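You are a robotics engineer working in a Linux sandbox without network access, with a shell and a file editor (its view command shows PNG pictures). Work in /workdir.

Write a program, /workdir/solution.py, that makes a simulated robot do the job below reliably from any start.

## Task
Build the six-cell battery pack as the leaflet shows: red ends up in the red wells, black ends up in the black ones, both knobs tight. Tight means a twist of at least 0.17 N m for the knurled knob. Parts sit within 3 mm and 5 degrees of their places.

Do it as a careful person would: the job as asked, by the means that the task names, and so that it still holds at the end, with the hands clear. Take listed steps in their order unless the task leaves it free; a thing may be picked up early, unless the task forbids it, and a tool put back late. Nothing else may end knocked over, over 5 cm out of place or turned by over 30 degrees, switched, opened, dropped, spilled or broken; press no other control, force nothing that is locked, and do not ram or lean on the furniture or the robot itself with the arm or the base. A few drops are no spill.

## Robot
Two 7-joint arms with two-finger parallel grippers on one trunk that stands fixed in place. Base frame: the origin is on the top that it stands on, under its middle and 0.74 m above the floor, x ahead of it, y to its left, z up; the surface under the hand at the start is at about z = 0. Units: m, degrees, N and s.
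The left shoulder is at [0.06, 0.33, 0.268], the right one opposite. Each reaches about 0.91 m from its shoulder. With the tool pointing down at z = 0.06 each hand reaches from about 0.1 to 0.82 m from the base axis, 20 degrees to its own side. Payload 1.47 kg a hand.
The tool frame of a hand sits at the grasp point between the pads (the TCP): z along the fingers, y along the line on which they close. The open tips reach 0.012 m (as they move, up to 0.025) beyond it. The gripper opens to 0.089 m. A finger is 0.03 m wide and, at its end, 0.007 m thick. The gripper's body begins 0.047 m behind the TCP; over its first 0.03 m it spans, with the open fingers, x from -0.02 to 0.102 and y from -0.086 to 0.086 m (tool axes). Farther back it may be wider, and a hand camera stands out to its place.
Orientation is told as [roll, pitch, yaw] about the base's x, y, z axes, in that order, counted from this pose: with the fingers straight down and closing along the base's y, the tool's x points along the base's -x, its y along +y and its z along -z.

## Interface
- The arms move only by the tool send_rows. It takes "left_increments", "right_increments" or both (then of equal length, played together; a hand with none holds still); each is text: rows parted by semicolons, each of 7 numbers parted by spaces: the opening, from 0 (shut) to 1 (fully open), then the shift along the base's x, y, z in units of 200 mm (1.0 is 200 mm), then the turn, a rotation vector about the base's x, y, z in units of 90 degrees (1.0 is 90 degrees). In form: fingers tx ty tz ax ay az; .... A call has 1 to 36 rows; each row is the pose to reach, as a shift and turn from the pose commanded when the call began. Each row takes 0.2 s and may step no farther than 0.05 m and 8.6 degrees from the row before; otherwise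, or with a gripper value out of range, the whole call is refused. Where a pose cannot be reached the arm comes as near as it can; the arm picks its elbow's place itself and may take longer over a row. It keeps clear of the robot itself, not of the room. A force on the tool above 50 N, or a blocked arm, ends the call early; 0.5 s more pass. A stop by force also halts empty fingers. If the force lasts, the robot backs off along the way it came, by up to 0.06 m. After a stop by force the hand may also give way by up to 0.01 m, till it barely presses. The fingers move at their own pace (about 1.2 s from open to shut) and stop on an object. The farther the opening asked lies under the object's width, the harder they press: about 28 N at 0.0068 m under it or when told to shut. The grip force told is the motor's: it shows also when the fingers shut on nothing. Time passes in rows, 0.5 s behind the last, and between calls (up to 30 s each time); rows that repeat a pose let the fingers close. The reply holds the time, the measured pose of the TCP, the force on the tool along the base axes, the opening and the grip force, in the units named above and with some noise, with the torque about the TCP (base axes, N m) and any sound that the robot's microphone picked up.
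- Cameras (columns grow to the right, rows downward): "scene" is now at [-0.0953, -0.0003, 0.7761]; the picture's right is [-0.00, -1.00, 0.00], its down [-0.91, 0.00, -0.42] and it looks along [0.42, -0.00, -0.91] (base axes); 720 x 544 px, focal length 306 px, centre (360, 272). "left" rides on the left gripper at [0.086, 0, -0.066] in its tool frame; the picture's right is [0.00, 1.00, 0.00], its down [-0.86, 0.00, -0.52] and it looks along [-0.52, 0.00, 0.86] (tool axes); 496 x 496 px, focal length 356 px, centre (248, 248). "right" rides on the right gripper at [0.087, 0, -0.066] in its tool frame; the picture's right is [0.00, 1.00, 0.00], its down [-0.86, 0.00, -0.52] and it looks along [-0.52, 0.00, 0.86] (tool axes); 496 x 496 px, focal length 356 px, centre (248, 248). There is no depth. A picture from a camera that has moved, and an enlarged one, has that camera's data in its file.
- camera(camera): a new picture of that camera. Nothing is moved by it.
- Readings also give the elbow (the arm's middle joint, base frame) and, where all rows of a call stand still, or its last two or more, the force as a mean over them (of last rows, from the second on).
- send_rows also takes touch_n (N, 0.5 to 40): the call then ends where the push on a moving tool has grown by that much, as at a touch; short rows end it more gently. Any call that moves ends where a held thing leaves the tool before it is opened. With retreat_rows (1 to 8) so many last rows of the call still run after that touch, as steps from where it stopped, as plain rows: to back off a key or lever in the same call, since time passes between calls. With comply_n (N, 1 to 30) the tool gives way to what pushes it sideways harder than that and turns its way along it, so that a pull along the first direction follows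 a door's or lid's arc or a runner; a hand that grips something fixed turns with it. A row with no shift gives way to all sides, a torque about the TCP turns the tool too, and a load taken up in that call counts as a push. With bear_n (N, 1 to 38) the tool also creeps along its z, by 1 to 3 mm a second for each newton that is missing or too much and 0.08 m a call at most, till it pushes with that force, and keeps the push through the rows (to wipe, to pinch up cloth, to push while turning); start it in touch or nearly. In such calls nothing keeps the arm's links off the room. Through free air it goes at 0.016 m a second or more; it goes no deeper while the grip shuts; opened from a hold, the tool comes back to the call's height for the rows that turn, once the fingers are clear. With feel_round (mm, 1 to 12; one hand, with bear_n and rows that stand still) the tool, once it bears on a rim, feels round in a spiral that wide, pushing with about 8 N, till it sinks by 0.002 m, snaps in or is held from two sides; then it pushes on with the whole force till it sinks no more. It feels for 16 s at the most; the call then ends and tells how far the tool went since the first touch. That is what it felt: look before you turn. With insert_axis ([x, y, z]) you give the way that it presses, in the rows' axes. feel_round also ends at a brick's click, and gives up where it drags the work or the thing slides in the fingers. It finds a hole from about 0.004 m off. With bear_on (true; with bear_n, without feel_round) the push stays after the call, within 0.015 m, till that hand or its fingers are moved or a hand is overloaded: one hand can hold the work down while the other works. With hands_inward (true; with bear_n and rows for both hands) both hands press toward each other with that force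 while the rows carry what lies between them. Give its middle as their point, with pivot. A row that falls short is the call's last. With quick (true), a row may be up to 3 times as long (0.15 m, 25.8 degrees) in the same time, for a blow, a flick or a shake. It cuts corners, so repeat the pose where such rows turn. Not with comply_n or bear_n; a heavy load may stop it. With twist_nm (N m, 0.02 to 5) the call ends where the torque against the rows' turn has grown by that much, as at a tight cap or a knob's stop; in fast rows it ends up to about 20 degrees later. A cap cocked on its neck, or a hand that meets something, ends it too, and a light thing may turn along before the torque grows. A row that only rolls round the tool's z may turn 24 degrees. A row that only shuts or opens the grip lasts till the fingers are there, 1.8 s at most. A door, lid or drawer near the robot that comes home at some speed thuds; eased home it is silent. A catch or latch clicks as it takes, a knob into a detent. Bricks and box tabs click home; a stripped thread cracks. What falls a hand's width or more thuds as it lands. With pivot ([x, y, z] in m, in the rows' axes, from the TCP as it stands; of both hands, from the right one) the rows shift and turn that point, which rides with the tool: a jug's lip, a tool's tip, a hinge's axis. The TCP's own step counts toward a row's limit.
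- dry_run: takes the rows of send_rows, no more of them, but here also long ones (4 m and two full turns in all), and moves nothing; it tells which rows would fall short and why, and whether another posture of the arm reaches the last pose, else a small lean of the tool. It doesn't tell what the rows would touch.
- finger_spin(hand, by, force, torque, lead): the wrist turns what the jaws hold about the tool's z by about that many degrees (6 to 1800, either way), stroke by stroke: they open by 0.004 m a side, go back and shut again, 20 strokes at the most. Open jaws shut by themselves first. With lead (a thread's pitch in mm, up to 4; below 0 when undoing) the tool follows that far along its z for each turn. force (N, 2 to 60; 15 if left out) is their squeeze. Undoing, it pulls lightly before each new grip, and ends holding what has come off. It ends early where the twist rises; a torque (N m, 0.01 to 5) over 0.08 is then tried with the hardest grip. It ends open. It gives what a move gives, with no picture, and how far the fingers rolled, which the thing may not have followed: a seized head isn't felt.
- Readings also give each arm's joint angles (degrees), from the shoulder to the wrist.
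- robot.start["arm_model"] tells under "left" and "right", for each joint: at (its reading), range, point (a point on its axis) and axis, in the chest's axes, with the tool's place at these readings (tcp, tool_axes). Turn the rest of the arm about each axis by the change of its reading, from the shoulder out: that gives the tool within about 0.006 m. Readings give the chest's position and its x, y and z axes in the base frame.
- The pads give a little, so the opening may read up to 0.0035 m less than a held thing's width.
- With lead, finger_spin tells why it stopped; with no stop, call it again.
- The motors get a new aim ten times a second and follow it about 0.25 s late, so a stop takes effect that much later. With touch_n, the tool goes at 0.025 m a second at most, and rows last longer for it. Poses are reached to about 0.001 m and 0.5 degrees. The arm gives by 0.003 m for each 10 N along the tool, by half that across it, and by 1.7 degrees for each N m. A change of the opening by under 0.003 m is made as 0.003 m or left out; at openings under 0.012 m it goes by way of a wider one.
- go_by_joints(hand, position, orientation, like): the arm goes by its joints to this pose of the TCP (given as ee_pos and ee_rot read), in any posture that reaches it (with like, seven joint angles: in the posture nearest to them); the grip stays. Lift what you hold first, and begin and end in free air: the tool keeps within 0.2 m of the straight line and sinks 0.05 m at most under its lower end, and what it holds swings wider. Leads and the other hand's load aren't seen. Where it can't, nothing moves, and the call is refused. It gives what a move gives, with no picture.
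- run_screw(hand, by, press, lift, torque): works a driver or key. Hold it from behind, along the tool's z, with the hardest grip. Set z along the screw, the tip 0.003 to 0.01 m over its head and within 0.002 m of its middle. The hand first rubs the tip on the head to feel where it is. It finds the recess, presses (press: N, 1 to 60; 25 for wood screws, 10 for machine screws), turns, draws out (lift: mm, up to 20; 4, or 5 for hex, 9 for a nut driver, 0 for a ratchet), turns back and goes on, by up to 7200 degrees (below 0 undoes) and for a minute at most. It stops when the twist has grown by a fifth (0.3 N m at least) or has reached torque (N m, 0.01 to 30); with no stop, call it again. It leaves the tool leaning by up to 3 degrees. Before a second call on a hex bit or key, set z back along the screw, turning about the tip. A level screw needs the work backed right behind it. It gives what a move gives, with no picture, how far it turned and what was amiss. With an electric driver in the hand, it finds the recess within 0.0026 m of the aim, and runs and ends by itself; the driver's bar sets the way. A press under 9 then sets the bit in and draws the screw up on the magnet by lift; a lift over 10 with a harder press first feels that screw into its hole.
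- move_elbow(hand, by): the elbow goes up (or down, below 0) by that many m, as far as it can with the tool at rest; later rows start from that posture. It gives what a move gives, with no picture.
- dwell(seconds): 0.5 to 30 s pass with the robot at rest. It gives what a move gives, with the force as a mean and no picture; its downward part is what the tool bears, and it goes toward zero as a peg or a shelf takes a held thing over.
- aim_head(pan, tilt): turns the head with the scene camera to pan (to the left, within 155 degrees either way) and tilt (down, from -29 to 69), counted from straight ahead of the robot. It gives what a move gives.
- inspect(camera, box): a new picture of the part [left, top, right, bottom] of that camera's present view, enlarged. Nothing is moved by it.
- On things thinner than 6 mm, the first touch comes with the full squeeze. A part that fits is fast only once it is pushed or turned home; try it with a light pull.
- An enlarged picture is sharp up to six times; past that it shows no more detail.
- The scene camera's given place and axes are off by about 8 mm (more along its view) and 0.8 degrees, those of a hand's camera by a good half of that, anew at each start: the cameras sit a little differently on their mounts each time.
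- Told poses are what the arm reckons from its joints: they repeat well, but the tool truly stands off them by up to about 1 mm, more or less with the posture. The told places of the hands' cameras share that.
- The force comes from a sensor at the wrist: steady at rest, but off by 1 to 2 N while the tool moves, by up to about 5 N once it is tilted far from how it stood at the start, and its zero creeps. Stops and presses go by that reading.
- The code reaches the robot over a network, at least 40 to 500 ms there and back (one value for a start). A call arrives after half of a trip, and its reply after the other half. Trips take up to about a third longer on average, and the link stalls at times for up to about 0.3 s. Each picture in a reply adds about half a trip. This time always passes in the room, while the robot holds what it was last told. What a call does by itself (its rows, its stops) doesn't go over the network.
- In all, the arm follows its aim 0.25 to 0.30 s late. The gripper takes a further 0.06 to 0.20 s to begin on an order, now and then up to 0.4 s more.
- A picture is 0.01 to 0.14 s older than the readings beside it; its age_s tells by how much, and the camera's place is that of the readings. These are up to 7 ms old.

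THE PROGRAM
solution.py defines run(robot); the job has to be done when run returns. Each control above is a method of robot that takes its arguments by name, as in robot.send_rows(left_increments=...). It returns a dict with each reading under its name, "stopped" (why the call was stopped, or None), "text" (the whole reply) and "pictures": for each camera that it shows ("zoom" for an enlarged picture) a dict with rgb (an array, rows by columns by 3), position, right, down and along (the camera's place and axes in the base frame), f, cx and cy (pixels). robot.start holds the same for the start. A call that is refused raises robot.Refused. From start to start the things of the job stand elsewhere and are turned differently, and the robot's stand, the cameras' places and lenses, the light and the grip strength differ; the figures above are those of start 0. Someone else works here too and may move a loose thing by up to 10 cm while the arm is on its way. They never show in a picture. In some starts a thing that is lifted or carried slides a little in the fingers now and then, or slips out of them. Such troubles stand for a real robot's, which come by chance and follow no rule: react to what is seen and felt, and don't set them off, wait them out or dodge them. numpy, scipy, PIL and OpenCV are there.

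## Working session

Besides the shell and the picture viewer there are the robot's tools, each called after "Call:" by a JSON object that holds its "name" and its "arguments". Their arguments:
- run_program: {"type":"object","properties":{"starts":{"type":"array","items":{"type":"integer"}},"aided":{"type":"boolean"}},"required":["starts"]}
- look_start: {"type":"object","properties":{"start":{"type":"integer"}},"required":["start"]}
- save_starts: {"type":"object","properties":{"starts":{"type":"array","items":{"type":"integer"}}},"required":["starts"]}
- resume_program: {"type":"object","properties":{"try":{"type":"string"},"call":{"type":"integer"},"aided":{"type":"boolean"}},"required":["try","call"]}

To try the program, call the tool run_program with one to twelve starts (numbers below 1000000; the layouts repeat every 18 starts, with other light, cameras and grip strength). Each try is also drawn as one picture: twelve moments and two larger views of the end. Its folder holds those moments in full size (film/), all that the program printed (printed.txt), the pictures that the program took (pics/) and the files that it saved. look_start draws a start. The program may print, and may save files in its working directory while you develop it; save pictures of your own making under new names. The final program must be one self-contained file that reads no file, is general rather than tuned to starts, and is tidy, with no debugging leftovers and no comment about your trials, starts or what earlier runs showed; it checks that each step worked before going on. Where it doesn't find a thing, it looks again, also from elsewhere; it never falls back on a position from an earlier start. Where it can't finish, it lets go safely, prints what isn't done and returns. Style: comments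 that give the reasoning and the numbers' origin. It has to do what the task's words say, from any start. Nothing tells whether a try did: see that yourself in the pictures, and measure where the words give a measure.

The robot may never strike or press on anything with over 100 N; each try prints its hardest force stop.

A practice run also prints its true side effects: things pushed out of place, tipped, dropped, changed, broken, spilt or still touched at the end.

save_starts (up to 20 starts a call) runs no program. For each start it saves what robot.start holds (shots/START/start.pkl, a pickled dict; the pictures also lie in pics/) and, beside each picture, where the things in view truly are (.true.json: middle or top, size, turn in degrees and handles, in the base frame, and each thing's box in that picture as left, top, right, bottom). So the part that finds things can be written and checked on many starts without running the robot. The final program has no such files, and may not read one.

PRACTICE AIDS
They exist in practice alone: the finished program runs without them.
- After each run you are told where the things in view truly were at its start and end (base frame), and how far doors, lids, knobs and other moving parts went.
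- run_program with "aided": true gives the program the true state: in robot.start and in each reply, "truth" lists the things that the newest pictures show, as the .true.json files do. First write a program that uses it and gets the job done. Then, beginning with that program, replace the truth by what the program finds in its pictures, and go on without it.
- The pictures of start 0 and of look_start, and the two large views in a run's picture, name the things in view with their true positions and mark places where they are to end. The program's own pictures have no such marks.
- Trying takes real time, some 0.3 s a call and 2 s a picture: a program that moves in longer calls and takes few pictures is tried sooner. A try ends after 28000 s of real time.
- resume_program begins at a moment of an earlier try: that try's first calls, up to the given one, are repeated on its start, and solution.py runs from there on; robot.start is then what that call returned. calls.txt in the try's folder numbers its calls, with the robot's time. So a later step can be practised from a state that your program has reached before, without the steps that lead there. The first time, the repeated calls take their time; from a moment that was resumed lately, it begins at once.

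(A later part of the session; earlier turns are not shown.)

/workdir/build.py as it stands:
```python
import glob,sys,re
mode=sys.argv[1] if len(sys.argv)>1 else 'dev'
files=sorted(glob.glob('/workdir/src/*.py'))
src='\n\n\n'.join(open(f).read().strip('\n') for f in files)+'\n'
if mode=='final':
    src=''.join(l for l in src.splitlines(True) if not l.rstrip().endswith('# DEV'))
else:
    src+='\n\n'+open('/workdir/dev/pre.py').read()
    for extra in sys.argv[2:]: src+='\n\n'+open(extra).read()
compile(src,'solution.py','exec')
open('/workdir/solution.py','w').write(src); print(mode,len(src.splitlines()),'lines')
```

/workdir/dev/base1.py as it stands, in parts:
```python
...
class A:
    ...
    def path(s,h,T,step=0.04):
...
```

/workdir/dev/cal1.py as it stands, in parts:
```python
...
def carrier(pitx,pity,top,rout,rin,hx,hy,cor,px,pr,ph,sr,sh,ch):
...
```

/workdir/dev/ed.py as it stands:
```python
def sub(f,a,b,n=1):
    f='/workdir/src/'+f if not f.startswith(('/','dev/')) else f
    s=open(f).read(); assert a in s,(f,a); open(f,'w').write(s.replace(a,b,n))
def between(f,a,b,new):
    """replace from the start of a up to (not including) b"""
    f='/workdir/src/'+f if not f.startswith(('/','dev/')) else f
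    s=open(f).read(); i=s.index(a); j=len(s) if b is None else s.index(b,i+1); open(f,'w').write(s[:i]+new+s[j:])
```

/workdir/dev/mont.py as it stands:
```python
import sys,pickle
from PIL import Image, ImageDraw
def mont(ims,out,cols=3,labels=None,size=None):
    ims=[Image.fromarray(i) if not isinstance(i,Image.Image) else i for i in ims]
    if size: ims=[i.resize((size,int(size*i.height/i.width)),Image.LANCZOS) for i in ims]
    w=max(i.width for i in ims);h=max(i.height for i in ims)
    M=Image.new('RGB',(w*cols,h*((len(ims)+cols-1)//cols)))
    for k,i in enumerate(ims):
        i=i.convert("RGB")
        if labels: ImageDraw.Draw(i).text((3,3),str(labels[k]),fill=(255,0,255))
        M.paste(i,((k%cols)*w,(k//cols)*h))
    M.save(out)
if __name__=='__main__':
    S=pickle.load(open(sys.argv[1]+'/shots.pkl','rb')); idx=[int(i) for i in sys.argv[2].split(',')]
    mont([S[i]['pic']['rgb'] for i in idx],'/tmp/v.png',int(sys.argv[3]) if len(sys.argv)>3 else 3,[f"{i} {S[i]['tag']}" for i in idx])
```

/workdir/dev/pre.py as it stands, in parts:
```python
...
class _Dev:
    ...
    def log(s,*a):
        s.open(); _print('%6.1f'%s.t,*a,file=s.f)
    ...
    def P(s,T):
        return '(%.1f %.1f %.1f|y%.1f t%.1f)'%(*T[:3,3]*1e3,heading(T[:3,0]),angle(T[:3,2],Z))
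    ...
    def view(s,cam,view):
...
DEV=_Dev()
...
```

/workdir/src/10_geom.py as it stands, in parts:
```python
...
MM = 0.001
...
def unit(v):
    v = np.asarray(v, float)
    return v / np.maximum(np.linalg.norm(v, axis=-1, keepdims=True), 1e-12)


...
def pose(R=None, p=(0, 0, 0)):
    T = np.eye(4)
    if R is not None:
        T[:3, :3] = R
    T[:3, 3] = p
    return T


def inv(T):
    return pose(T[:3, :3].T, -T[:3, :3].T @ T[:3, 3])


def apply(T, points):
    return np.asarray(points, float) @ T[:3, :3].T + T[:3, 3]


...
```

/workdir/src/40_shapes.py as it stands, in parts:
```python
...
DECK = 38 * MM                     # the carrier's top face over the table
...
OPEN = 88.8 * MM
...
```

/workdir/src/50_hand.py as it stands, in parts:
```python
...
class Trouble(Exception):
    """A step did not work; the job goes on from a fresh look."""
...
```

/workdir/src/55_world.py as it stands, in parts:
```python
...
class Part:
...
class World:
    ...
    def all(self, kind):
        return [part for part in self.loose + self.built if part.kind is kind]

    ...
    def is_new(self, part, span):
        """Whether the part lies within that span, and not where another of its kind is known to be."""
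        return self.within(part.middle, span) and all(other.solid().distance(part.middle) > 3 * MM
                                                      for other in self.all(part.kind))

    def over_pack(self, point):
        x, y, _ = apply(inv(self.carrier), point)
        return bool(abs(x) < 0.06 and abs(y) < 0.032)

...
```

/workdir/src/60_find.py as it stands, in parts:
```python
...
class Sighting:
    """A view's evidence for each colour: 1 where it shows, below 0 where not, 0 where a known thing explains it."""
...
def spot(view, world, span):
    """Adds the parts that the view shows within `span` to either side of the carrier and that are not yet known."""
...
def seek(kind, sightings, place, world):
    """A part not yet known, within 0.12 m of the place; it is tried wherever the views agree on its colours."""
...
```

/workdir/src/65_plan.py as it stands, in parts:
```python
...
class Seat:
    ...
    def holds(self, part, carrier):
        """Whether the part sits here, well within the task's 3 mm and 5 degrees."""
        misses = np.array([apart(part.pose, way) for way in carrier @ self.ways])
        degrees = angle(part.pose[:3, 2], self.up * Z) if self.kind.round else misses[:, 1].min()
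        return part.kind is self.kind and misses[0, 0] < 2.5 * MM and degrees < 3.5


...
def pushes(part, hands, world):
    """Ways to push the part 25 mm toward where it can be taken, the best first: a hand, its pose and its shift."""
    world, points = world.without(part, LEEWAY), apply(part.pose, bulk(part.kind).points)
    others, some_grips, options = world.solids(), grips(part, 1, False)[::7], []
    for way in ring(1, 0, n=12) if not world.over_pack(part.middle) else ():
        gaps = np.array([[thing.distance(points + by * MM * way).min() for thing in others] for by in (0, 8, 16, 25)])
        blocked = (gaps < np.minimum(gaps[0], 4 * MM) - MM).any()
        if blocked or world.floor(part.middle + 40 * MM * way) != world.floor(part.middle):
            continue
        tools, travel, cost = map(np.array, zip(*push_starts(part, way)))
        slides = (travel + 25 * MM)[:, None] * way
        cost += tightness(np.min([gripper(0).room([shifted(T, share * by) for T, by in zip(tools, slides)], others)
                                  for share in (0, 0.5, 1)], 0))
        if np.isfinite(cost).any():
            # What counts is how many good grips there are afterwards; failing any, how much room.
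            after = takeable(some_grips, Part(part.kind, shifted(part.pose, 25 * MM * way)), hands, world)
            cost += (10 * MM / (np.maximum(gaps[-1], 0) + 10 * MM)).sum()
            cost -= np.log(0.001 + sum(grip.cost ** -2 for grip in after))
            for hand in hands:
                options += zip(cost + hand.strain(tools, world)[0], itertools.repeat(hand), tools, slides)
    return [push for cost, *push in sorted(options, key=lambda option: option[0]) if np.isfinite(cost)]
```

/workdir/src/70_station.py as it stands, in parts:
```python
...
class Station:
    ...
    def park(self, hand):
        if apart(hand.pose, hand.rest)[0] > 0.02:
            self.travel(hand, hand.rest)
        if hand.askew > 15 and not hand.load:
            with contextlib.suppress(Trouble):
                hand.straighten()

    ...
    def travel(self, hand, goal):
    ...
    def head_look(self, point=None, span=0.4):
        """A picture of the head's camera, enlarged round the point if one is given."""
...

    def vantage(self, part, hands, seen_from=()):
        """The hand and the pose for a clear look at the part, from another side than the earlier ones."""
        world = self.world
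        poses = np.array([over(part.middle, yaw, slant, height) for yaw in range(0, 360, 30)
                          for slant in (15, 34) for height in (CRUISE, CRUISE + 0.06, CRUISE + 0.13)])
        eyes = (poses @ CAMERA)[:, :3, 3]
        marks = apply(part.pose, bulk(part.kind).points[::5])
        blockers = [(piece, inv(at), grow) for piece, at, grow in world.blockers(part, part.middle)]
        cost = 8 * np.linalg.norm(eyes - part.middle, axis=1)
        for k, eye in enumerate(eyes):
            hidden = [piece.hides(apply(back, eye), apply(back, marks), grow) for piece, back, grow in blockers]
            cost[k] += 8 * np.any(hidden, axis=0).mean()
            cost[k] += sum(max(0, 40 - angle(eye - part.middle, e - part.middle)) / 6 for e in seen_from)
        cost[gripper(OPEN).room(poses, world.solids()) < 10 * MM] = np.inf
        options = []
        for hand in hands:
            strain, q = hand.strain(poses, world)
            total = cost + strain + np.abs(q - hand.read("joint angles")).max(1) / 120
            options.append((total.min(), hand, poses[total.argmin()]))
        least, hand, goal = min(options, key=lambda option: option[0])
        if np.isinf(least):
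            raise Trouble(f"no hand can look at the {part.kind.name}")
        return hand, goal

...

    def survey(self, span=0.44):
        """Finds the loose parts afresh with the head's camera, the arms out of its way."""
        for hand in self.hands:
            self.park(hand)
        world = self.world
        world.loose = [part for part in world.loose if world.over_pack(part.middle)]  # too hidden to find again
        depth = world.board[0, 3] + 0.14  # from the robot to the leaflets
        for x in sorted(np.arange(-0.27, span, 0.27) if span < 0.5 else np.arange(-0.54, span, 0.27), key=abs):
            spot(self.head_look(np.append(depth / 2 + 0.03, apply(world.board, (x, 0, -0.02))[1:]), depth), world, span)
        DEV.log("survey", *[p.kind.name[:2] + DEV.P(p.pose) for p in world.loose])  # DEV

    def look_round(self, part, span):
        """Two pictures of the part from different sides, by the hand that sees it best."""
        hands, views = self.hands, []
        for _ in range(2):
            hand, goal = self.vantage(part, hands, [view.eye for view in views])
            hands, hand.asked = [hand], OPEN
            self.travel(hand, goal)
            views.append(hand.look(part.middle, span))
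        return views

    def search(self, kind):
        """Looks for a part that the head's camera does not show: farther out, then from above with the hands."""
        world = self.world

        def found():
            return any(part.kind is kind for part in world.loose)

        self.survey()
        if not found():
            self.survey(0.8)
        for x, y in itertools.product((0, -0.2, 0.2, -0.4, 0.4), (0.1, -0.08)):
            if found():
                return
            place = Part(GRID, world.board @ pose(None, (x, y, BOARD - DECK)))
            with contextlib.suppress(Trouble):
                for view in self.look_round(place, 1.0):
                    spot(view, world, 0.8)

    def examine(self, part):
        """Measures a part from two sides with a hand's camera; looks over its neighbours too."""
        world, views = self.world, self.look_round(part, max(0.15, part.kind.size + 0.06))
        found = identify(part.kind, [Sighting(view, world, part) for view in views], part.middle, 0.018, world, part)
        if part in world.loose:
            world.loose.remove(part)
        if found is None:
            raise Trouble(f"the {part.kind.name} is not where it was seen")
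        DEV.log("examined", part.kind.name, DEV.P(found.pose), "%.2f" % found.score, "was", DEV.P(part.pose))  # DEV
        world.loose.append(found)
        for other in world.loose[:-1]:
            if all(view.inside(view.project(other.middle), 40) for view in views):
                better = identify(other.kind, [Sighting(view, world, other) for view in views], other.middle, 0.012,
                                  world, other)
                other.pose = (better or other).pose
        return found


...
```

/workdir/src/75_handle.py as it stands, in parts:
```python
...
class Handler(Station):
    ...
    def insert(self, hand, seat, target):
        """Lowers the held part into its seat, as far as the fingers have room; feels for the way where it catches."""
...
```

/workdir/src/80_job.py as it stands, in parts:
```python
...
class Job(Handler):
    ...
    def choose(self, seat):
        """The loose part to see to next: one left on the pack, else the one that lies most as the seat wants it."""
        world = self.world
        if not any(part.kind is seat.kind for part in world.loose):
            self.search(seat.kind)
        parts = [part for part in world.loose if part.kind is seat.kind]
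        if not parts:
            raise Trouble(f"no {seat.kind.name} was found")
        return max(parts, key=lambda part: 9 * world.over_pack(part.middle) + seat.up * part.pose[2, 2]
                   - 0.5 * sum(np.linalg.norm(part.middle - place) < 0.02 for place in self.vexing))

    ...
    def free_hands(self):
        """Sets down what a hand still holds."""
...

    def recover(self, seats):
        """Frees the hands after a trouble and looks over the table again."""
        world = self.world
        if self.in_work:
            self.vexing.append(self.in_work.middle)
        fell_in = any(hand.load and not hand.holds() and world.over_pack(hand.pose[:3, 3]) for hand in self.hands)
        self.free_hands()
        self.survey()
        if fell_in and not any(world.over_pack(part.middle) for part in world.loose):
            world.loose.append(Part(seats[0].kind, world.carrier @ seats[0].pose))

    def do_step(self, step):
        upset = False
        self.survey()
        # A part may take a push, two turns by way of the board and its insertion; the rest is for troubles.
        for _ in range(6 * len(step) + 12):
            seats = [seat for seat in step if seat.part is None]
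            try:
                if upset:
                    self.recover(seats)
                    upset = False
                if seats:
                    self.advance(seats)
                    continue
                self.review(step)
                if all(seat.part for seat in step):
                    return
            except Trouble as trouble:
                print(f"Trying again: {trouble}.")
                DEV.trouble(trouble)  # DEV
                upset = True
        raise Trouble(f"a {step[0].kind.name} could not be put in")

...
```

```bash
cd /workdir; cp -r src /tmp/src_bak5; cat dev/ed.py; python3 - <<'EOF'
import sys; sys.path.insert(0,'dev')
from ed import *
f='src/70_station.py'
sub(f,'''    def vantage(self, part, hands, seen_from=()):
        """The hand and the pose for a clear look at the part, from another side than the earlier ones."""''',
'''    def vantage(self, part, span, hands, seen_from):
        """The hand and the pose for a clear look at the part, from another side than the earlier ones."""''')
sub(f,'''        cost = 8 * np.linalg.norm(eyes - part.middle, axis=1)
''','''        distance = np.linalg.norm(eyes - part.middle, axis=1)
        cost = 8 * distance + 40 * np.maximum(0, span - 1.39 * distance)  # a picture spans 1.39 times its distance
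''')
between(f,'    def survey(self, span=0.44):','    def examine(self, part):','''    def survey(self, span=0.44):
        """Finds the loose parts afresh with the head's camera, the arms out of its way."""
        for hand in self.hands:
            self.park(hand)
        world, known = self.world, self.world.loose
        world.loose = [part for part in known if world.over_pack(part.middle)]  # too hidden to find again
        depth = world.board[0, 3] + 0.14  # from the robot to the leaflets
        for x in sorted(np.arange(-0.27, span, 0.27) if span < 0.5 else np.arange(-0.54, span, 0.27), key=abs):
            spot(self.head_look(np.append(depth / 2 + 0.03, apply(world.board, (x, 0, -0.02))[1:]), depth), world, span)
        # A part that is lacking now may just be hidden from the head.
        for part in known:
            if len(world.all(part.kind)) < part.kind.count and world.is_new(part, span):
                world.loose.append(part)
        DEV.log("survey", *[p.kind.name[:2] + DEV.P(p.pose) for p in world.loose])  # DEV

    def look_round(self, part, span, count=2):
        """Pictures of the part from different sides, by the hand that sees it best."""
        hands, views = self.hands, []
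        for _ in range(count):
            hand, goal = self.vantage(part, span, hands, [view.eye for view in views])
            hands, hand.asked = [hand], OPEN
            self.travel(hand, goal)
            views.append(hand.look(part.middle, span))
        return views

    def rummage(self, kind, place):
        """Looks from three sides for a part that is not yet known, within 0.12 m of the place."""
        world = self.world
        views = self.look_round(Part(kind, pose(None, (*place[:2], DECK))), 0.4, 3)
        part = seek(kind, [Sighting(view, world) for view in views], place, world)
        DEV.log("rummage", kind.name, place / MM, part and (DEV.P(part.pose), "%.2f" % part.score))  # DEV
        if part:
            world.loose.append(part)

    def search(self, kind):
        """Looks for a lacking part: with the head, with a hand where one was lost and all over, then farther out."""
        world = self.world
        places = apply(world.board, [(x, y, 0) for x in (0, -0.2, 0.2, -0.4, 0.4) for y in (0.08, -0.1)])
        looks = [functools.partial(self.rummage, kind, place) for place in (*world.missing[kind][:-3:-1], *places)]
        for look in (self.survey, *looks, functools.partial(self.survey, 0.8)):
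            with contextlib.suppress(Trouble):
                look()
            if any(part.kind is kind for part in world.loose):
                return

''')
sub(f,'''        if found is None:
            raise Trouble(f"the {part.kind.name} is not where it was seen")''','''        if found is None:
            world.missing[part.kind].append(part.middle)
            raise Trouble(f"the {part.kind.name} is not where it was seen")''')
f='src/80_job.py'
between(f,'    def recover(self, seats):','    def do_step(self, step):','''    def recover(self):
        """Frees the hands after a trouble, looks for what has fallen, and looks over the table again."""
        if self.in_work:
            self.vexing.append(self.in_work.middle)
        fallen = [(hand.load.kind, hand.pose[:3, 3]) for hand in self.hands if hand.load and not hand.holds()]
        self.free_hands()
        for kind, place in fallen:
            self.world.missing[kind].append(place)
            self.rummage(kind, place)
        self.survey()

''')
sub(f,'self.recover(seats)','self.recover()')
sub(f,'''"""The loose part to see to next: one left on the pack, else''','''"""The loose part to see to next: one on or by the pack, else''')
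sub(f,'9 * world.over_pack(part.middle) + seat.up * part.pose[2, 2]','9 * world.over_pack(part.middle, 0.03) + seat.up * part.pose[2, 2]')
f='src/55_world.py'
sub(f,'''    def over_pack(self, point):
        x, y, _ = apply(inv(self.carrier), point)
        return bool(abs(x) < 0.06 and abs(y) < 0.032)''','''    def over_pack(self, point, margin=0.0):
        x, y, _ = apply(inv(self.carrier), point)
        return bool(abs(x) < 0.06 + margin and abs(y) < 0.032 + margin)''')
f='src/65_plan.py'
sub(f,'''            cost += (10 * MM / (np.maximum(gaps[-1], 0) + 10 * MM)).sum()
''','''            cost += (10 * MM / (np.maximum(gaps[-1], 0) + 10 * MM)).sum()
            cost -= way @ unit(world.carrier[:3, 3] - part.middle) / 2  # both arms work best round the pack
''')
EOF
grep -n "vantage\|look_round" -r dev/*.py src | head -20; python3 build.py dev; awk 'length>120 && !/# DEV/ {print FILENAME": "FNR": "length}' src/*.py
```

```text
def sub(f,a,b,n=1):
    f='/workdir/src/'+f if not f.startswith(('/','dev/')) else f
    s=open(f).read(); assert a in s,(f,a); open(f,'w').write(s.replace(a,b,n))
def between(f,a,b,new):
    """replace from the start of a up to (not including) b"""
    f='/workdir/src/'+f if not f.startswith(('/','dev/')) else f
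    s=open(f).read(); i=s.index(a); j=len(s) if b is None else s.index(b,i+1); open(f,'w').write(s[:i]+new+s[j:])
dev/run_collect.py:19:                h,g=st.vantage(p,hands,eyes); hands=[h]
src/70_station.py:83:    def vantage(self, part, hands, seen_from=()):
src/70_station.py:177:    def look_round(self, part, span):
src/70_station.py:181:            hand, goal = self.vantage(part, hands, [view.eye for view in views])
src/70_station.py:202:                for view in self.look_round(place, 1.0):
src/70_station.py:207:        world, views = self.world, self.look_round(part, max(0.15, part.kind.size + 0.06))
src/80_job.py:107:        views = self.look_round(Part(GRID, shifted(world.carrier, (world.top - DECK) * Z)), 0.17)
dev 2279 lines
src/55_world.py: 89: 121
src/60_find.py: 140: 121
src/65_plan.py: 63: 122
src/65_plan.py: 196: 121
src/80_job.py: 194: 121Traceback (most recent call last):
  File "<stdin>", line 4, in <module>
  File "/workdir/dev/ed.py", line 3, in sub
    s=open(f).read(); assert a in s,(f,a); open(f,'w').write(s.replace(a,b,n))
      ~~~~^^^
FileNotFoundError: [Errno 2] No such file or directory: '/workdir/src/src/70_station.py'
```

```bash
cd /workdir; cat dev/reg.py dev/util.py dev/sum.sh; tail -30 /tmp/reg0.txt; nproc
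```

```text
"""offline regression of surveys and examinations over recorded runs: reg.py 'glob'"""
from util import *
import multiprocessing as mp
def err(p,truth):
    c=[t for t in truth if TRUE.get(t['name']) is p.kind]
    if not c: return None,9,0
    t=min(c,key=lambda t:np.linalg.norm(p.middle-t['centre']))
    dt=abs(p.tilt-t['tilt'])
    if p.kind is GRID: dt=min(dt,abs(180-p.tilt-t['tilt']))
    return t,np.linalg.norm(p.middle-t['centre']),dt
def one(r):
    out=[]; views=[]; E=[]; t0=time.process_time(); ns=0; SE=[]
    for l in open(f'/workdir/runs/{r}/log.txt'):
        a=l.split()
        if len(a)>3 and a[2]=='view': views.append(int(a[1][1:]))
        elif len(a)>2 and (a[1]=='examined' or 'not where it was seen' in l):
            V=[loadview(r,n) for n in views[-2:]]; w=V[-1].world
            if not V[0].truth: continue
            if a[1]=='examined':
                kind=KIND[a[2]]; was=np.array(l.split('was (')[1].split('|')[0].split(),float)*MM
            else: kind=KIND[a[3]]; was=V[0].on_level(V[0].size/2,0.03)
            old=min([p for p in w.loose if p.kind is kind],key=lambda p:np.linalg.norm(p.middle-was))
            p=identify(kind,[Sighting(v,w,old) for v in V],old.middle,0.018,w,old)
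            if p is None:
                t,d,_=err(old,V[0].truth+V[1].truth)
                if d<0.03: out.append(f'X#{views[-1]} {kind.name} NONE true {t["centre"]} t{t["tilt"]}')
                continue
            t,d,dt=err(p,V[0].truth+V[1].truth); E.append((d,abs(p.middle[2]-t['centre'][2]) if t else 0))
            if d>0.0027 or dt>5: out.append(f'X#{views[-1]} {kind.name} {DEV.P(p.pose)} {p.score:.2f} true {t and (t["centre"],t["tilt"])}')
        elif len(a)>1 and a[1]=='survey':
            V=[loadview(r,n) for n in views[-3:]]
            if any(v.cam!='scene' or not v.truth for v in V): continue
            w=V[0].world; ns+=1
            for v in V: spot(v,w,0.44)
            truth=list({tuple(t['centre']):t for v in V for t in v.truth if t['name'] in TRUE}.values())
            Es=[err(p,truth) for p in w.loose]
            bad=[f'{p.kind.name}{DEV.P(p.pose)}{p.score:.2f} d{e[1]*1e3:.0f}' for p,e in zip(w.loose,Es) if e[1]>0.012 or (e[2]>25 and p.kind is not KNOB)]
            miss=[(t['name'].split()[-1],t['centre'],t['tilt']) for t in truth if all(np.linalg.norm(p.middle-t['centre'])>0.012 for p in w.loose+w.built if p.kind is TRUE[t['name']])]
            if bad or miss: out.append(f'S#{views[-1]} {bad} miss {miss}')
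    E=np.array(E or [(0,0)])*1e3
    return f'{r}: {len(E)} ex, med {np.median(E[:,0]):.1f} z90 {np.percentile(E[:,1],90):.1f}; {ns} surveys; {time.process_time()-t0:.0f}s'+''.join('\n    '+o[:230] for o in out)
if __name__=='__main__':
    runs=sorted(os.path.basename(r) for g in sys.argv[1:] for r in glob.glob('/workdir/runs/'+g))
    with mp.Pool(os.cpu_count()) as P:
        for s in P.imap(one,runs): print(s,flush=True)
import glob,pickle,sys,time,json,os
sys.path.insert(0,'/workdir/dev')
from mont import mont
from scipy.optimize import least_squares
for _f in sorted(glob.glob('/workdir/src/*.py')):
    exec(compile(open(_f).read(),_f,'exec'))
np.set_printoptions(precision=3,suppress=True,linewidth=160)
def toolpose(r,h): return pose(Rotation.from_euler('xyz',r[h+'_ee_rot'],degrees=True).as_matrix()@DOWN,r[h+'_ee_pos'])
def draw(view,items,up=1,crop=None,found=True,reach=4):
    im=cv2.resize(view.rgb.astype(np.uint8),None,fx=up,fy=up,interpolation=cv2.INTER_CUBIC)
    for shape,T in items:
        p,n,q,w=edges(shape,T,view,reach,4)
        uv=view.project(apply(T,p))
        for a,b,ww in zip(uv,q,w):
            good=ww>0 and np.linalg.norm(a-b)<1.5
            x,y=((a+0.5)*up-0.5).round().astype(int)
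            im[max(y,0):y+1+(up>1),max(x,0):x+1+(up>1)]=(0,255,0) if good else (255,0,255)
    return im
def dimfit(make,x0,scale,views,rounds,verbose=True):
    """make(x)->list of (shape,T,view index list, mount). Free fit of any numbers."""
    x=np.array(x0,float); scale=np.array(scale,float)
    for reach in rounds:
        sets=[]
        for j,(shape,T,vi,mount) in enumerate(make(x)):
            for i in vi:
                v=views[i]; v.pose=v.told@mount
                p,n,q,w=edges(shape,T,v,reach,5)
                _,_,own=outline(shape,T,v,5)
                # express each point as a mix of two piece points
                idx=[]
                for pt,k in zip(p,own):
                    P=shape[k].points; uv=v.project(apply(T,P)) 
                    idx.append(k)
                A=np.zeros((len(p),2),int);Bf=np.zeros(len(p)); off=np.cumsum([0]+[len(s.points) for s in shape])
                for k in set(own):
                    P=shape[k].points; a=cv2.convexHull(v.project(apply(T,P)).astype(np.float32),returnPoints=False)[:,0]; b=np.roll(a,-1)
                    m=own==k; d=P[b]-P[a]; t=np.clip(((p[m][:,None]-P[a])*d).sum(2)/((d*d).sum(1)+1e-18),0,1)
                    e=np.linalg.norm(P[a]+t[...,None]*d-p[m][:,None],axis=2).argmin(1)
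                    A[m]=np.c_[a[e],b[e]]+off[k]; Bf[m]=t[np.arange(len(e)),e]
                g=w>0; sets.append((j,i,A[g],Bf[g],n[g],q[g],w[g],own[g],len(p)))
        xs=x.copy()
        def res(z,split=False):
            x=xs+z*scale; M=make(x); out=[]
            PP=[np.vstack([s.points for s in m[0]]) for m in M]
            for j,i,A,Bf,n,q,w,own,_ in sets:
                v=views[i]; v.pose=v.told@M[j][3]
                P=PP[j][A[:,0]]*(1-Bf[:,None])+PP[j][A[:,1]]*Bf[:,None]
                out.append(((q-v.project(apply(M[j][1],P)))*n).sum(1)*np.sqrt(w))
            if split: return out
            return np.concatenate(out+[(x-x0)/scale*0.3])
        r=least_squares(res,np.zeros(len(x)),loss='cauchy',f_scale=max(0.4,reach/6),max_nfev=8,diff_step=None,x_scale=1.0,jac=lambda z:np.array([(res(z+e*1e-3)-r0)/1e-3 for r0 in [res(z)] for e in np.eye(len(z))]).T)
        x=xs+r.x*scale
    out=res(r.x,True)
    if verbose: print("med res",np.round(np.percentile([np.median(np.abs(o)) for o in out if len(o)],[10,50,90,100]),2),"found",np.round(np.percentile([len(o)/max(1,s[-1]) for o,s in zip(out,sets)],[0,50]),2))
    return x
def step6(v): return nudged(np.eye(4),np.r_[np.array(v[:3])*MM,np.radians(v[3:6])])
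class _Q:
    def __getattr__(s,k): return lambda *a,**k: None
    def P(s,T): return '(%.1f %.1f %.1f|y%.1f t%.1f)'%(*T[:3,3]*1e3,heading(T[:3,0]),angle(T[:3,2],Z))
DEV=_Q()
KIND={k.name:k for k in (CELL,GRID,BRIDGE,COVER,KNOB)}
TRUE={'round cell':CELL,'cell grid':GRID,'contact bridge':BRIDGE,'pack cover':COVER,'knurled knob':KNOB}
def loadview(run,n):
    d=pickle.load(open(glob.glob(f'/workdir/runs/{run}/v/{n}.pkl')[0],'rb')); v=View.__new__(View)
    v.rgb=cv2.imdecode(d['png'],1).astype(np.float32); v.size=np.array(v.rgb.shape[1::-1])
    for k in ('told','pose','tool','f','centre','cam','truth','opening'): setattr(v,k,d[k])
    v.load=d.get('load'); v.held=[]; v.blockers=[]; v.fingers=[] if v.cam=='scene' else [(p,v.tool,0.8*MM) for p in finger_shape(v.opening)]
    v.n=n; v.world=None; v.white=d.get('white')
    if d['world']:
        w=World(d['world']['board'],[np.array([.06,.33,.268]),np.array([.06,-.33,.268])]); w.carrier=d['world']['carrier']
        w.loose=[Part(KIND[k],T) for k,T in d['world']['loose']]; w.built=[Part(KIND[k],T) for k,T in d['world']['built']]; v.world=w
    return v
def viewlist(run): return sorted(int(os.path.basename(f)[:-4]) for f in glob.glob(f'/workdir/runs/{run}/v/*.pkl'))
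#!/bin/bash
# summary of runs: dev/sum.sh 014
for d in /workdir/runs/$1_*; do L=$d/log.txt; echo "== $(basename $d): done $(grep -c ' DONE' $L) pecks $(grep -c ' peck' $L) stage $(grep -c ' STAGE' $L) $(tail -1 $L)"; grep -E "${2:-TROUBLE|CRASH|GAVE|ABORT|Error|dragged|PRINT N}" $L | cut -c1-${3:-170}; done
    S#798 [] miss [('knob', [0.039, 0.194, 0.007], 180)]
    S#803 [] miss [('knob', [0.039, 0.194, 0.007], 180)]
    X#826 knob (39.6 191.2 7.9|y57.9 t73.7) 0.86 true ([0.039, 0.194, 0.007], 180)
    S#838 [] miss [('knob', [0.039, 0.194, 0.007], 180)]
    S#841 [] miss [('knob', [0.039, 0.194, 0.007], 180)]
    S#846 [] miss [('knob', [0.039, 0.194, 0.007], 180)]
    X#860 knob (39.4 191.5 7.0|y62.0 t74.0) 0.91 true ([0.039, 0.194, 0.007], 180)
    S#872 [] miss [('knob', [0.039, 0.194, 0.007], 180)]
    S#875 [] miss [('knob', [0.039, 0.194, 0.007], 180)]
    S#880 [] miss [('knob', [0.039, 0.194, 0.007], 180)]
    X#894 knob (40.2 190.9 8.2|y62.5 t74.2) 0.91 true ([0.039, 0.194, 0.007], 180)
    S#908 [] miss [('knob', [0.039, 0.194, 0.007], 180)]
    S#911 [] miss [('knob', [0.039, 0.194, 0.007], 180)]
    S#916 [] miss [('knob', [0.039, 0.194, 0.007], 180)]
    X#930 knob (40.7 190.5 9.4|y59.4 t74.5) 0.88 true ([0.039, 0.194, 0.007], 180)
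020_start45: 1 ex, med 0.0 z90 0.0; 0 surveys; 0s
020_start46: 17 ex, med 1.0 z90 0.9; 8 surveys; 17s
020_start48: 16 ex, med 0.7 z90 0.8; 7 surveys; 18s
    S#272 ['grid(391.8 -97.8 39.4|y89.0 t93.3)0.51 d23'] miss [('grid', [0.403, -0.099, 0.019], 0)]
020_start51: 19 ex, med 0.9 z90 0.7; 12 surveys; 22s
    S#45 [] miss [('cell', [0.405, 0.21, 0.047], 180), ('cell', [0.405, 0.15, 0.047], 180)]
    S#138 [] miss [('cell', [0.405, 0.21, 0.047], 180), ('cell', [0.405, 0.15, 0.047], 180)]
    S#171 [] miss [('cell', [0.405, 0.21, 0.047], 180), ('cell', [0.405, 0.15, 0.047], 180)]
    S#176 [] miss [('cell', [0.405, 0.21, 0.047], 180), ('cell', [0.405, 0.15, 0.047], 180)]
    S#538 [] miss [('knob', [0.39, -0.054, 0.019], 0)]
    S#541 [] miss [('knob', [0.39, -0.054, 0.019], 0)]
    S#546 [] miss [('knob', [0.39, -0.054, 0.019], 0)]
020_start58: 18 ex, med 1.0 z90 0.8; 6 surveys; 17s
020_start61: 41 ex, med 0.7 z90 0.9; 11 surveys; 34s
020_start63: 17 ex, med 0.9 z90 1.2; 6 surveys; 16s
2
```

```bash
cd /workdir; python3 - <<'EOF'
import sys; sys.path.insert(0,'dev')
from ed import *
f='70_station.py'
sub(f,'''    def vantage(self, part, hands, seen_from=()):
        """The hand and the pose for a clear look at the part, from another side than the earlier ones."""''',
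'''    def vantage(self, part, span, hands, seen_from):
        """The hand and the pose for a clear look at the part, from another side than the earlier ones."""''')
sub(f,'''        cost = 8 * np.linalg.norm(eyes - part.middle, axis=1)
''','''        distance = np.linalg.norm(eyes - part.middle, axis=1)
        cost = 8 * distance + 40 * np.maximum(0, span - 1.39 * distance)  # a picture spans 1.39 times its distance
''')
between(f,'    def survey(self, span=0.44):','    def examine(self, part):','''    def survey(self, span=0.44):
        """Finds the loose parts afresh with the head's camera, the arms out of its way."""
        for hand in self.hands:
            self.park(hand)
        world, known = self.world, self.world.loose
        world.loose = [part for part in known if world.over_pack(part.middle)]  # too hidden to find again
        depth = world.board[0, 3] + 0.14  # from the robot to the leaflets
        for x in sorted(np.arange(-0.27, span, 0.27) if span < 0.5 else np.arange(-0.54, span, 0.27), key=abs):
            spot(self.head_look(np.append(depth / 2 + 0.03, apply(world.board, (x, 0, -0.02))[1:]), depth), world, span)
        # A part that is lacking now may just be hidden from the head.
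        for part in known:
            if len(world.all(part.kind)) < part.kind.count and world.is_new(part, span):
                world.loose.append(part)
        DEV.log("survey", *[p.kind.name[:2] + DEV.P(p.pose) for p in world.loose])  # DEV

    def look_round(self, part, span, count=2):
        """Pictures of the part from different sides, by the hand that sees it best."""
        hands, views = self.hands, []
        for _ in range(count):
            hand, goal = self.vantage(part, span, hands, [view.eye for view in views])
            hands, hand.asked = [hand], OPEN
            self.travel(hand, goal)
            views.append(hand.look(part.middle, span))
        return views

    def rummage(self, kind, place):
        """Looks from three sides for a part that is not yet known, within 0.12 m of the place."""
        world = self.world
        views = self.look_round(Part(kind, pose(None, (*place[:2], DECK))), 0.4, 3)
        part = seek(kind, [Sighting(view, world) for view in views], place, world)
        DEV.log("rummage", kind.name, place / MM, part and (DEV.P(part.pose), "%.2f" % part.score))  # DEV
        if part:
            world.loose.append(part)

    def search(self, kind):
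        """Looks for a lacking part: with the head, with a hand where one was lost and all over, then farther out."""
        world = self.world
        places = apply(world.board, [(x, y, 0) for x in (0, -0.2, 0.2, -0.4, 0.4) for y in (0.08, -0.1)])
        looks = [functools.partial(self.rummage, kind, place) for place in (*world.missing[kind][:-3:-1], *places)]
        for look in (self.survey, *looks, functools.partial(self.survey, 0.8)):
            with contextlib.suppress(Trouble):
                look()
            if any(part.kind is kind for part in world.loose):
                return

''')
sub(f,'''        if found is None:
            raise Trouble(f"the {part.kind.name} is not where it was seen")''','''        if found is None:
            world.missing[part.kind].append(part.middle)
            raise Trouble(f"the {part.kind.name} is not where it was seen")''')
f='80_job.py'
between(f,'    def recover(self, seats):','    def do_step(self, step):','''    def recover(self):
        """Frees the hands after a trouble, looks for what has fallen, and looks over the table again."""
        if self.in_work:
            self.vexing.append(self.in_work.middle)
        fallen = [(hand.load.kind, hand.pose[:3, 3]) for hand in self.hands if hand.load and not hand.holds()]
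        self.free_hands()
        for kind, place in fallen:
            self.world.missing[kind].append(place)
            self.rummage(kind, place)
        self.survey()

''')
sub(f,'self.recover(seats)','self.recover()')
sub(f,'''"""The loose part to see to next: one left on the pack, else''','''"""The loose part to see to next: one on or by the pack, else''')
sub(f,'9 * world.over_pack(part.middle) + seat.up * part.pose[2, 2]','9 * world.over_pack(part.middle, 0.03) + seat.up * part.pose[2, 2]')
f='55_world.py'
sub(f,'''    def over_pack(self, point):
        x, y, _ = apply(inv(self.carrier), point)
        return bool(abs(x) < 0.06 and abs(y) < 0.032)''','''    def over_pack(self, point, margin=0.0):
        x, y, _ = apply(inv(self.carrier), point)
        return bool(abs(x) < 0.06 + margin and abs(y) < 0.032 + margin)''')
f='65_plan.py'
sub(f,'''            cost += (10 * MM / (np.maximum(gaps[-1], 0) + 10 * MM)).sum()
''','''            cost += (10 * MM / (np.maximum(gaps[-1], 0) + 10 * MM)).sum()
            cost -= way @ unit(world.carrier[:3, 3] - part.middle) / 2  # both arms work best round the pack
''')
EOF
python3 build.py dev; cat src/30_vision.py
```

```text
dev 2288 lines
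# ---------------------------------------------------------------- fitting shapes to pictures

def _chroma(plus, minus):
    return lambda c: (c[..., plus] - c[..., minus]) / (c.sum(-1) + 30)


def _glare(c):
    return np.clip((c[..., :2].min(-1) - 225) / 25, 0, 1)


# Colour measures that hardly change with shading, and the least step in each that counts as an edge.
TINTS = {
    "red": (_chroma(0, 1), 0.05),
    "teal": (_chroma(1, 0), 0.05),
    "blue": (_chroma(2, 0), 0.04),
    "gold": (lambda c: np.maximum(_chroma(1, 2)(c), 0.25 * _glare(c)), 0.02),  # brass may mirror a lamp
    "light": (lambda c: np.sqrt(c.sum(-1) / 765), 0.025),
    "dark": (lambda c: -np.sqrt(c.sum(-1) / 765), 0.025),
}


def hues(rgb):
    """Logarithms of red over green, blue over green, and brightness."""
    r, g, b = np.moveaxis(rgb + 4, -1, 0)
    return np.stack([np.log(r / g), np.log(b / g), np.log(r + g + b)], -1)


class View:
    """A picture with its camera. The told pose is off by `mount` (in its own axes) and by its arm's `bias`."""

    def __init__(self, picture, mount=np.eye(4), bias=np.zeros(3), white=np.zeros(2)):
        self.white = white
        self.rgb = np.ascontiguousarray(picture["rgb"][..., :3], np.float32)
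        axes = np.column_stack([picture["right"], picture["down"], picture["along"]])
        self.told = pose(Rotation.from_matrix(axes).as_matrix(), picture["position"] + bias)
        self.pose = self.told @ mount
        self.tool = None  # the hand's pose, for a hand's camera
        self.f = float(picture["f"])
        self.centre = np.array([picture["cx"], picture["cy"]]) - 0.5  # array indices count pixel middles
        self.size = np.array(self.rgb.shape[1::-1])
        self.fingers, self.held, self.blockers = [], [], []  # what may hide a thing: (piece, its pose, a margin) each

    @property
    def eye(self):
        return self.pose[:3, 3]

    def seen_from_tool(self):
        """The same picture, with all places counted in the axes of its hand's tool."""
        view, back = copy.copy(self), inv(self.tool)
        view.pose, view.down = back @ self.pose, -self.tool[2, :3]
        view.fingers = [(piece, back @ at, grow) for piece, at, grow in self.fingers]
        return view

    def project(self, points):
        c = (np.asarray(points) - self.eye) @ self.pose[:3, :3]
        return self.f * c[..., :2] / np.maximum(c[..., 2:], MM) + self.centre

    def ray(self, uv):
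        uv = (np.asarray(uv, float) - self.centre) / self.f
        return np.concatenate([uv, np.ones_like(uv[..., :1])], -1) @ self.pose[:3, :3].T

    def on_level(self, uv, z):
        d = self.ray(uv)
        return self.eye + d * (z - self.eye[2]) / d[..., 2:]

    def inside(self, uv, margin=0):
        return ((uv >= margin) & (uv <= self.size - 1 - margin)).all(-1)

    def sees(self, points):
        """Which of the points lie behind none of the fingers and blockers."""
        seen = np.ones(len(points), bool)
        for piece, at, grow in self.fingers + self.blockers:
            back = inv(at)
            seen &= ~piece.hides(apply(back, self.eye), apply(back, points), grow)
        return seen

    def colours(self, uv):
        grid = np.asarray(uv, np.float32).reshape(-1, uv.shape[-2] if uv.ndim > 2 else 1, 2)
        out = cv2.remap(self.rgb, grid[..., 0], grid[..., 1], cv2.INTER_LINEAR, borderMode=cv2.BORDER_REPLICATE)
        return out.reshape(*uv.shape[:-1], 3)

    def per_mm(self, point):
        """Pixels for each millimetre at that point."""
        return self.f * MM / max(np.linalg.norm(point - self.eye), 0.02)

    def paints(self):
        """Which pixels have each of the parts' colours. The bounds lie between the colours measured on them."""
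        r, b, light = np.moveaxis(hues(cv2.GaussianBlur(self.rgb, (0, 0), 0.8)) - [*self.white, 0], -1, 0)
        light -= np.percentile(light, 75)
        gold = (r > -0.05) & (r < 0.42) & (b < -0.46)
        glares = cv2.connectedComponents((_glare(self.rgb) > 0.4).astype(np.uint8))[1]
        beside = cv2.dilate(gold.astype(np.uint8), np.ones((5, 5), np.uint8)) > 0
        gold |= np.isin(glares, glares[beside]) & (glares > 0)
        return {"red": r > 0.42, "teal": (r < -0.17) & (b < 0.27), "blue": b > 0.3, "gold": gold,
                "dark": (np.abs(r - 0.03) < 0.22) & (b < 0.3) & (light < -0.3 + 1.2 * np.minimum(b, 0))}


class Piece:
    """A convex body, or a flat mark that faces one way, that stands out by one of the TINTS."""

    def __init__(self, points, tint=None, facing=None, solid=None):
        self.points = np.asarray(points, float)
        self.tint, self.facing = tint, facing
        self.planes = None
        if facing is None if solid is None else solid:
            planes = ConvexHull(self.points).equations
            self.planes = planes[np.unique(planes.round(5), axis=0, return_index=True)[1]]
        self.middle = self.points.mean(0)
        self.radius = np.linalg.norm(self.points - self.middle, axis=1).max()

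    def crossing(self, eye, rays, grow):
        """At what share of each ray from the eye it enters and leaves the body, grown by so much (its own axes)."""
        rate = rays @ self.planes[:, :3].T
        t = (grow - self.planes[:, :3] @ eye - self.planes[:, 3]) / np.where(np.abs(rate) < 1e-12, 1e-12, rate)
        return np.where(rate < 0, t, 0).max(1), np.where(rate >= 0, t, 1).min(1)

    def hides(self, eye, points, grow):
        """Which of the points the body hides from the eye."""
        near = np.linalg.norm(np.cross(unit(points - eye), self.middle - eye), axis=1) < self.radius + grow
        if near.any():
            enter, leave = self.crossing(eye, points[near] - eye, grow)
            near[near] = enter < np.minimum(leave, 1)
        return near


def ring(radius, z, at=(0, 0), n=36):
    a = np.arange(n) * 2 * np.pi / n
    return np.column_stack([at[0] + radius * np.cos(a), at[1] + radius * np.sin(a), np.full(n, z)])


def lathe(profile, at=(0, 0), n=36):
    """Points of a body of revolution from (radius, height) pairs."""
    return np.vstack([ring(r, z, at, n) for r, z in profile])


def slab(half_x, half_y, heights, corner=0.0):
    """Points of a rectangle with rounded corners, at each of the heights."""
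    arc = ring(corner, 0, n=24)[:7 if corner else 1, :2] + [half_x - corner, half_y - corner]
    outline = np.vstack([arc * s for s in itertools.product((1, -1), repeat=2)])
    return np.vstack([np.column_stack([outline, np.full(len(outline), z)]) for z in heights])


def block(low, high):
    return np.array(list(itertools.product(*zip(low, high))), float)


def outline(shape, T, view, spacing):
    """Visible outline points of the shape at pose T: own coordinates, outward normals in the picture, piece."""
    eye = apply(inv(T), view.eye)
    found = []
    for k, piece in enumerate(shape):
        if piece.tint is None or piece.facing is not None and unit(eye - piece.middle) @ piece.facing < 0.2:
            continue
        uv = view.project(apply(T, piece.points))
        a = cv2.convexHull(uv.astype(np.float32), returnPoints=False)[:, 0]
        b = np.roll(a, -1)
        side = uv[b] - uv[a]
        length = np.linalg.norm(side, axis=1) + 1e-9
        ends = np.cumsum(length)
        n = int(np.clip(ends[-1] / spacing, 8, 120))
        s = (np.arange(n) + 0.5) * ends[-1] / n
        i = np.searchsorted(ends, s)
        back = ((ends[i] - s) / length[i])[:, None]
        points = piece.points[a[i]] * back + piece.points[b[i]] * (1 - back)
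        found.append((points, side[i, ::-1] * [1, -1] / length[i, None], np.full(n, k)))
    if not found:
        return np.zeros((0, 3)), np.zeros((0, 2)), np.zeros(0, int)
    points, normals, owner = (np.concatenate(v) for v in zip(*found))
    world = apply(T, points)
    seen = view.inside(view.project(world), 3) & view.sees(world)
    tints = np.array([str(piece.tint) if piece.facing is None else "" for piece in shape])[owner]
    for k, piece in enumerate(shape):
        if piece.planes is not None:
            # Against a body of the same tint a body's outline does not show, even if that piece lies behind it.
            depth = np.where(tints == piece.tint, 3.0, 1.0)[:, None]
            seen &= (owner == k) | ~piece.hides(eye, eye + (points - eye) * depth, -0.15 * MM)
    return points[seen], normals[seen], owner[seen]


def edges(shape, T, view, reach, spacing=6.0):
    """Looks across the outline, within `reach` pixels, for the step out of each piece's tint.

    Returns the outline points, their normals, where the edge was found, and a weight (0: no edge).
    """
    points, normals, owner = outline(shape, T, view, spacing)
    uv = view.project(apply(T, points))
    if not len(points):
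        return points, normals, uv, np.zeros(0)
    stride = max(0.7, reach / 14)
    half = int(np.ceil(reach / stride)) + 3
    offsets = np.arange(-half, half + 1) * stride
    line = uv[:, None] + offsets[:, None] * normals[:, None]
    along = normals[:, None, ::-1] * [1, -1] * min(1.5, spacing / 3)
    colours = sum(view.colours(line + k * along) for k in (-1, 0, 1)) / 3
    step = np.zeros((len(points), len(offsets) - 4))
    tints = np.array([str(piece.tint) for piece in shape])[owner]
    for name in set(tints):
        measure, least = TINTS[name]
        v = measure(colours[tints == name])
        step[tints == name] = (v[:, :-4] + v[:, 1:-3] - v[:, 3:-1] - v[:, 4:]) / (2 * least)
    offsets = offsets[2:-2]
    mid = step[:, 1:-1]
    peak = (mid >= step[:, :-2]) & (mid > step[:, 2:]) & (mid > 1)
    merit = np.where(peak, np.sqrt(np.abs(mid)) * np.exp(-0.8 * (offsets[1:-1] / reach) ** 2), 0)
    rows, best = np.arange(len(points)), merit.argmax(1) + 1
    low, top, high = (step[rows, best + k] for k in (-1, 0, 1))
    fine = np.clip(0.5 * (low - high) / np.minimum(low - 2 * top + high, -1e-6), -1, 1)
    weight = np.where(merit.max(1) > 0, np.clip(top / 3, 0, 1), 0)
    return points, normals, uv + (offsets[best] + fine * stride)[:, None] * normals, weight


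def slopes(view, world, normals):
    """How far each point's image moves along its normal, per metre that the point moves."""
    c = (world - view.eye) @ view.pose[:3, :3]
    d = np.column_stack([normals, -(normals * c[:, :2]).sum(1) / c[:, 2]])
    return (view.f / c[:, 2:] * d) @ view.pose[:3, :3].T


def robust(miss, scale):
    return 1 / (1 + (miss / scale) ** 2) ** 2


def fit(shape, T, views, reaches, firm=(0.02, 0.02, 0.02, 30, 30, 30), spacing=6.0):
    """Moves pose T till the shape's outline lies on the edges in all views; returns it and a score, 0 to 1.

    `reaches` are the search widths in mm, one for each round. `firm` tells how well T is known
    beforehand: along (m) and about (degrees) the base axes. The arm's reckoning differs by some tenths of a
    millimetre between postures; each of several views may slide by that much, lest it be taken for a lean.
    """
    start, n = T, len(views)
    slides = np.zeros((n, 3))
    hold = 1 / np.concatenate([firm[:3], np.radians(firm[3:]), np.full(3 * n, 0.4 * MM if n > 1 else 1e-6)]) ** 2
    score = 0.0
    for reach in reaches:
        scales = [view.per_mm(T[:3, 3]) for view in views]
        sets = [edges(shape, shifted(T, slide), view, max(2.5, reach * s), spacing)
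                for view, slide, s in zip(views, slides, scales)]
        if sum((weight > 0).sum() for *_, weight in sets) < 8:
            return T, 0.0
        for tight in (0.7, 0.4, 0.25):
            H = np.diag(hold)
            g = -hold * np.concatenate([T[:3, 3] - start[:3, 3], rotvec(T[:3, :3] @ start[:3, :3].T), *slides])
            hits = total = 0
            for k, (view, s, (points, normals, found, weight)) in enumerate(zip(views, scales, sets)):
                world = apply(T, points) + slides[k]
                miss = ((found - view.project(world)) * normals).sum(1)
                J = np.zeros((len(points), len(hold)))
                J[:, :3] = J[:, 6 + 3 * k:9 + 3 * k] = slopes(view, world, normals)
                J[:, 3:6] = np.cross(world - T[:3, 3], J[:, :3])
                noise = max(1.0, tight * reach * s)
                w = weight * robust(miss, 1.5 * noise) / (2 * noise) ** 2
                H, g = H + (J.T * w) @ J, g + J.T @ (w * miss)
                hits += ((weight > 0) & (np.abs(miss) < max(1.2, 0.35 * s))).sum()
                total += len(points)
            step = np.linalg.solve(H, g)
            T, slides, score = nudged(T, step[:6]), slides + step[6:].reshape(n, 3), hits / max(total, 1)
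    return T, score
```

```bash
cd /workdir/dev; export OMP_NUM_THREADS=1; (timeout 560 python3 reg.py '018_*' '020_*' > /tmp/reg1.txt 2>&1); diff <(cut -c1-150 /tmp/reg0.txt | sed 's/; [0-9]*s$//') <(cut -c1-150 /tmp/reg1.txt| sed 's/; [0-9]*s$//') | head -70
```

```text
2c2
< 018_start23: 16 ex, med 1.0 z90 0.8; 9 surveys
---
> 018_start23: 16 ex, med 1.0 z90 0.6; 9 surveys
4c4
< 018_start25: 48 ex, med 1.2 z90 0.3; 7 surveys
---
> 018_start25: 48 ex, med 1.3 z90 0.3; 7 surveys
6c6
< 018_start31: 14 ex, med 0.7 z90 0.7; 6 surveys
---
> 018_start31: 14 ex, med 0.7 z90 0.5; 6 surveys
8c8
< 018_start33: 18 ex, med 0.7 z90 1.1; 7 surveys
---
> 018_start33: 18 ex, med 0.6 z90 1.0; 7 surveys
10c10
< 018_start34: 15 ex, med 0.6 z90 0.8; 6 surveys
---
> 018_start34: 15 ex, med 0.6 z90 0.6; 6 surveys
15c15
< 018_start54: 23 ex, med 0.9 z90 0.8; 10 surveys
---
> 018_start54: 23 ex, med 0.9 z90 0.7; 10 surveys
19c19
<     S#207 ['cell(286.7 -176.6 22.2|y-90.6 t90.1)0.68 d14'] miss [('cell', [0.282, -0.174, 0.035], 68), ('knob', [0.397, 0.282, 0.019], 0)]
---
>     S#207 ['cell(286.7 -176.5 22.2|y-90.8 t90.1)0.73 d14'] miss [('cell', [0.282, -0.174, 0.035], 68), ('knob', [0.397, 0.282, 0.019], 0)]
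22,24c22,24
<     X#722 knob (351.0 -150.5 17.6|y0.7 t170.4) 0.77 true ([0.35, -0.15, 0.019], 180)
< 020_start27: 13 ex, med 0.5 z90 0.7; 21 surveys
<     S#420 ['cover(483.2 174.2 4.4|y89.1 t180.0)0.67 d262'] miss [('cover', [0.366, -0.053, 0.06], 55)]
---
>     X#722 knob (351.3 -150.7 19.8|y0.1 t170.4) 0.77 true ([0.35, -0.15, 0.019], 180)
> 020_start27: 13 ex, med 0.5 z90 0.6; 21 surveys
>     S#420 ['cover(483.2 174.1 4.5|y89.1 t180.0)0.67 d261'] miss [('cover', [0.366, -0.053, 0.06], 55)]
29,31c29,31
<     S#459 ['cover(483.3 174.5 4.4|y89.1 t180.0)0.67 d262'] miss [('cover', [0.366, -0.053, 0.06], 55)]
<     S#467 ['cover(483.3 173.9 4.3|y89.1 t180.0)0.67 d261'] miss [('cover', [0.366, -0.053, 0.06], 55)]
<     S#475 ['cover(483.2 175.2 4.5|y89.1 t180.0)0.67 d262'] miss [('cover', [0.366, -0.053, 0.06], 55)]
---
>     S#459 ['cover(483.2 174.3 4.5|y89.1 t180.0)0.67 d262'] miss [('cover', [0.366, -0.053, 0.06], 55)]
>     S#467 ['cover(483.2 174.2 4.5|y89.1 t180.0)0.67 d262'] miss [('cover', [0.366, -0.053, 0.06], 55)]
>     S#475 ['cover(483.2 175.3 4.5|y89.1 t180.0)0.67 d263'] miss [('cover', [0.366, -0.053, 0.06], 55)]
35c35
<     S#498 ['cover(483.3 174.1 4.4|y89.1 t180.0)0.67 d262'] miss [('cover', [0.366, -0.053, 0.06], 55)]
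---
>     S#498 ['cover(483.2 174.3 4.5|y89.1 t180.0)0.67 d262'] miss [('cover', [0.366, -0.053, 0.06], 55)]
40,47c40,42
< 020_start38: 20 ex, med 0.8 z90 1.5; 6 surveys
< 020_start39: 23 ex, med 0.7 z90 0.8; 10 surveys
< 020_start43: 33 ex, med 1.8 z90 3.3; 37 surveys
<     X#541 knob (139.3 230.5 4.5|y1.5 t180.0) 0.99 true ([0.14, 0.232, 0.007], 180)
<     X#584 knob (128.9 233.6 4.1|y1.4 t180.0) 1.00 true ([0.13, 0.235, 0.007], 180)
<     X#602 knob (107.9 220.7 4.4|y2.5 t180.0) 0.99 true ([0.109, 0.222, 0.007], 180)
<     X#614 knob (107.9 220.6 4.5|y0.3 t180.0) 0.98 true ([0.109, 0.222, 0.007], 180)
<     X#630 knob (87.1 209.1 3.1|y-0.6 t180.0) 0.98 true ([0.089, 0.21, 0.007], 180)
---
> 020_start38: 20 ex, med 0.7 z90 0.8; 6 surveys
> 020_start39: 23 ex, med 0.7 z90 0.7; 10 surveys
> 020_start43: 33 ex, med 1.8 z90 1.0; 37 surveys
49,52d43
<     X#657 knob (87.5 209.1 3.7|y-1.6 t180.0) 0.98 true ([0.089, 0.21, 0.007], 180)
<     X#675 knob (67.0 197.3 3.3|y2.0 t180.0) 0.93 true ([0.068, 0.198, 0.007], 180)
<     X#693 knob (45.9 185.0 3.7|y-0.7 t180.0) 0.96 true ([0.047, 0.186, 0.007], 180)
<     X#711 knob (57.6 205.2 3.0|y-2.7 t180.0) 0.96 true ([0.059, 0.206, 0.007], 180)
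75c66
<     X#930 knob (40.7 190.5 9.4|y59.4 t74.5) 0.88 true ([0.039, 0.194, 0.007], 180)
---
>     X#930 knob (42.6 189.2 12.8|y59.9 t74.5) 0.88 true ([0.039, 0.194, 0.007], 180)
```

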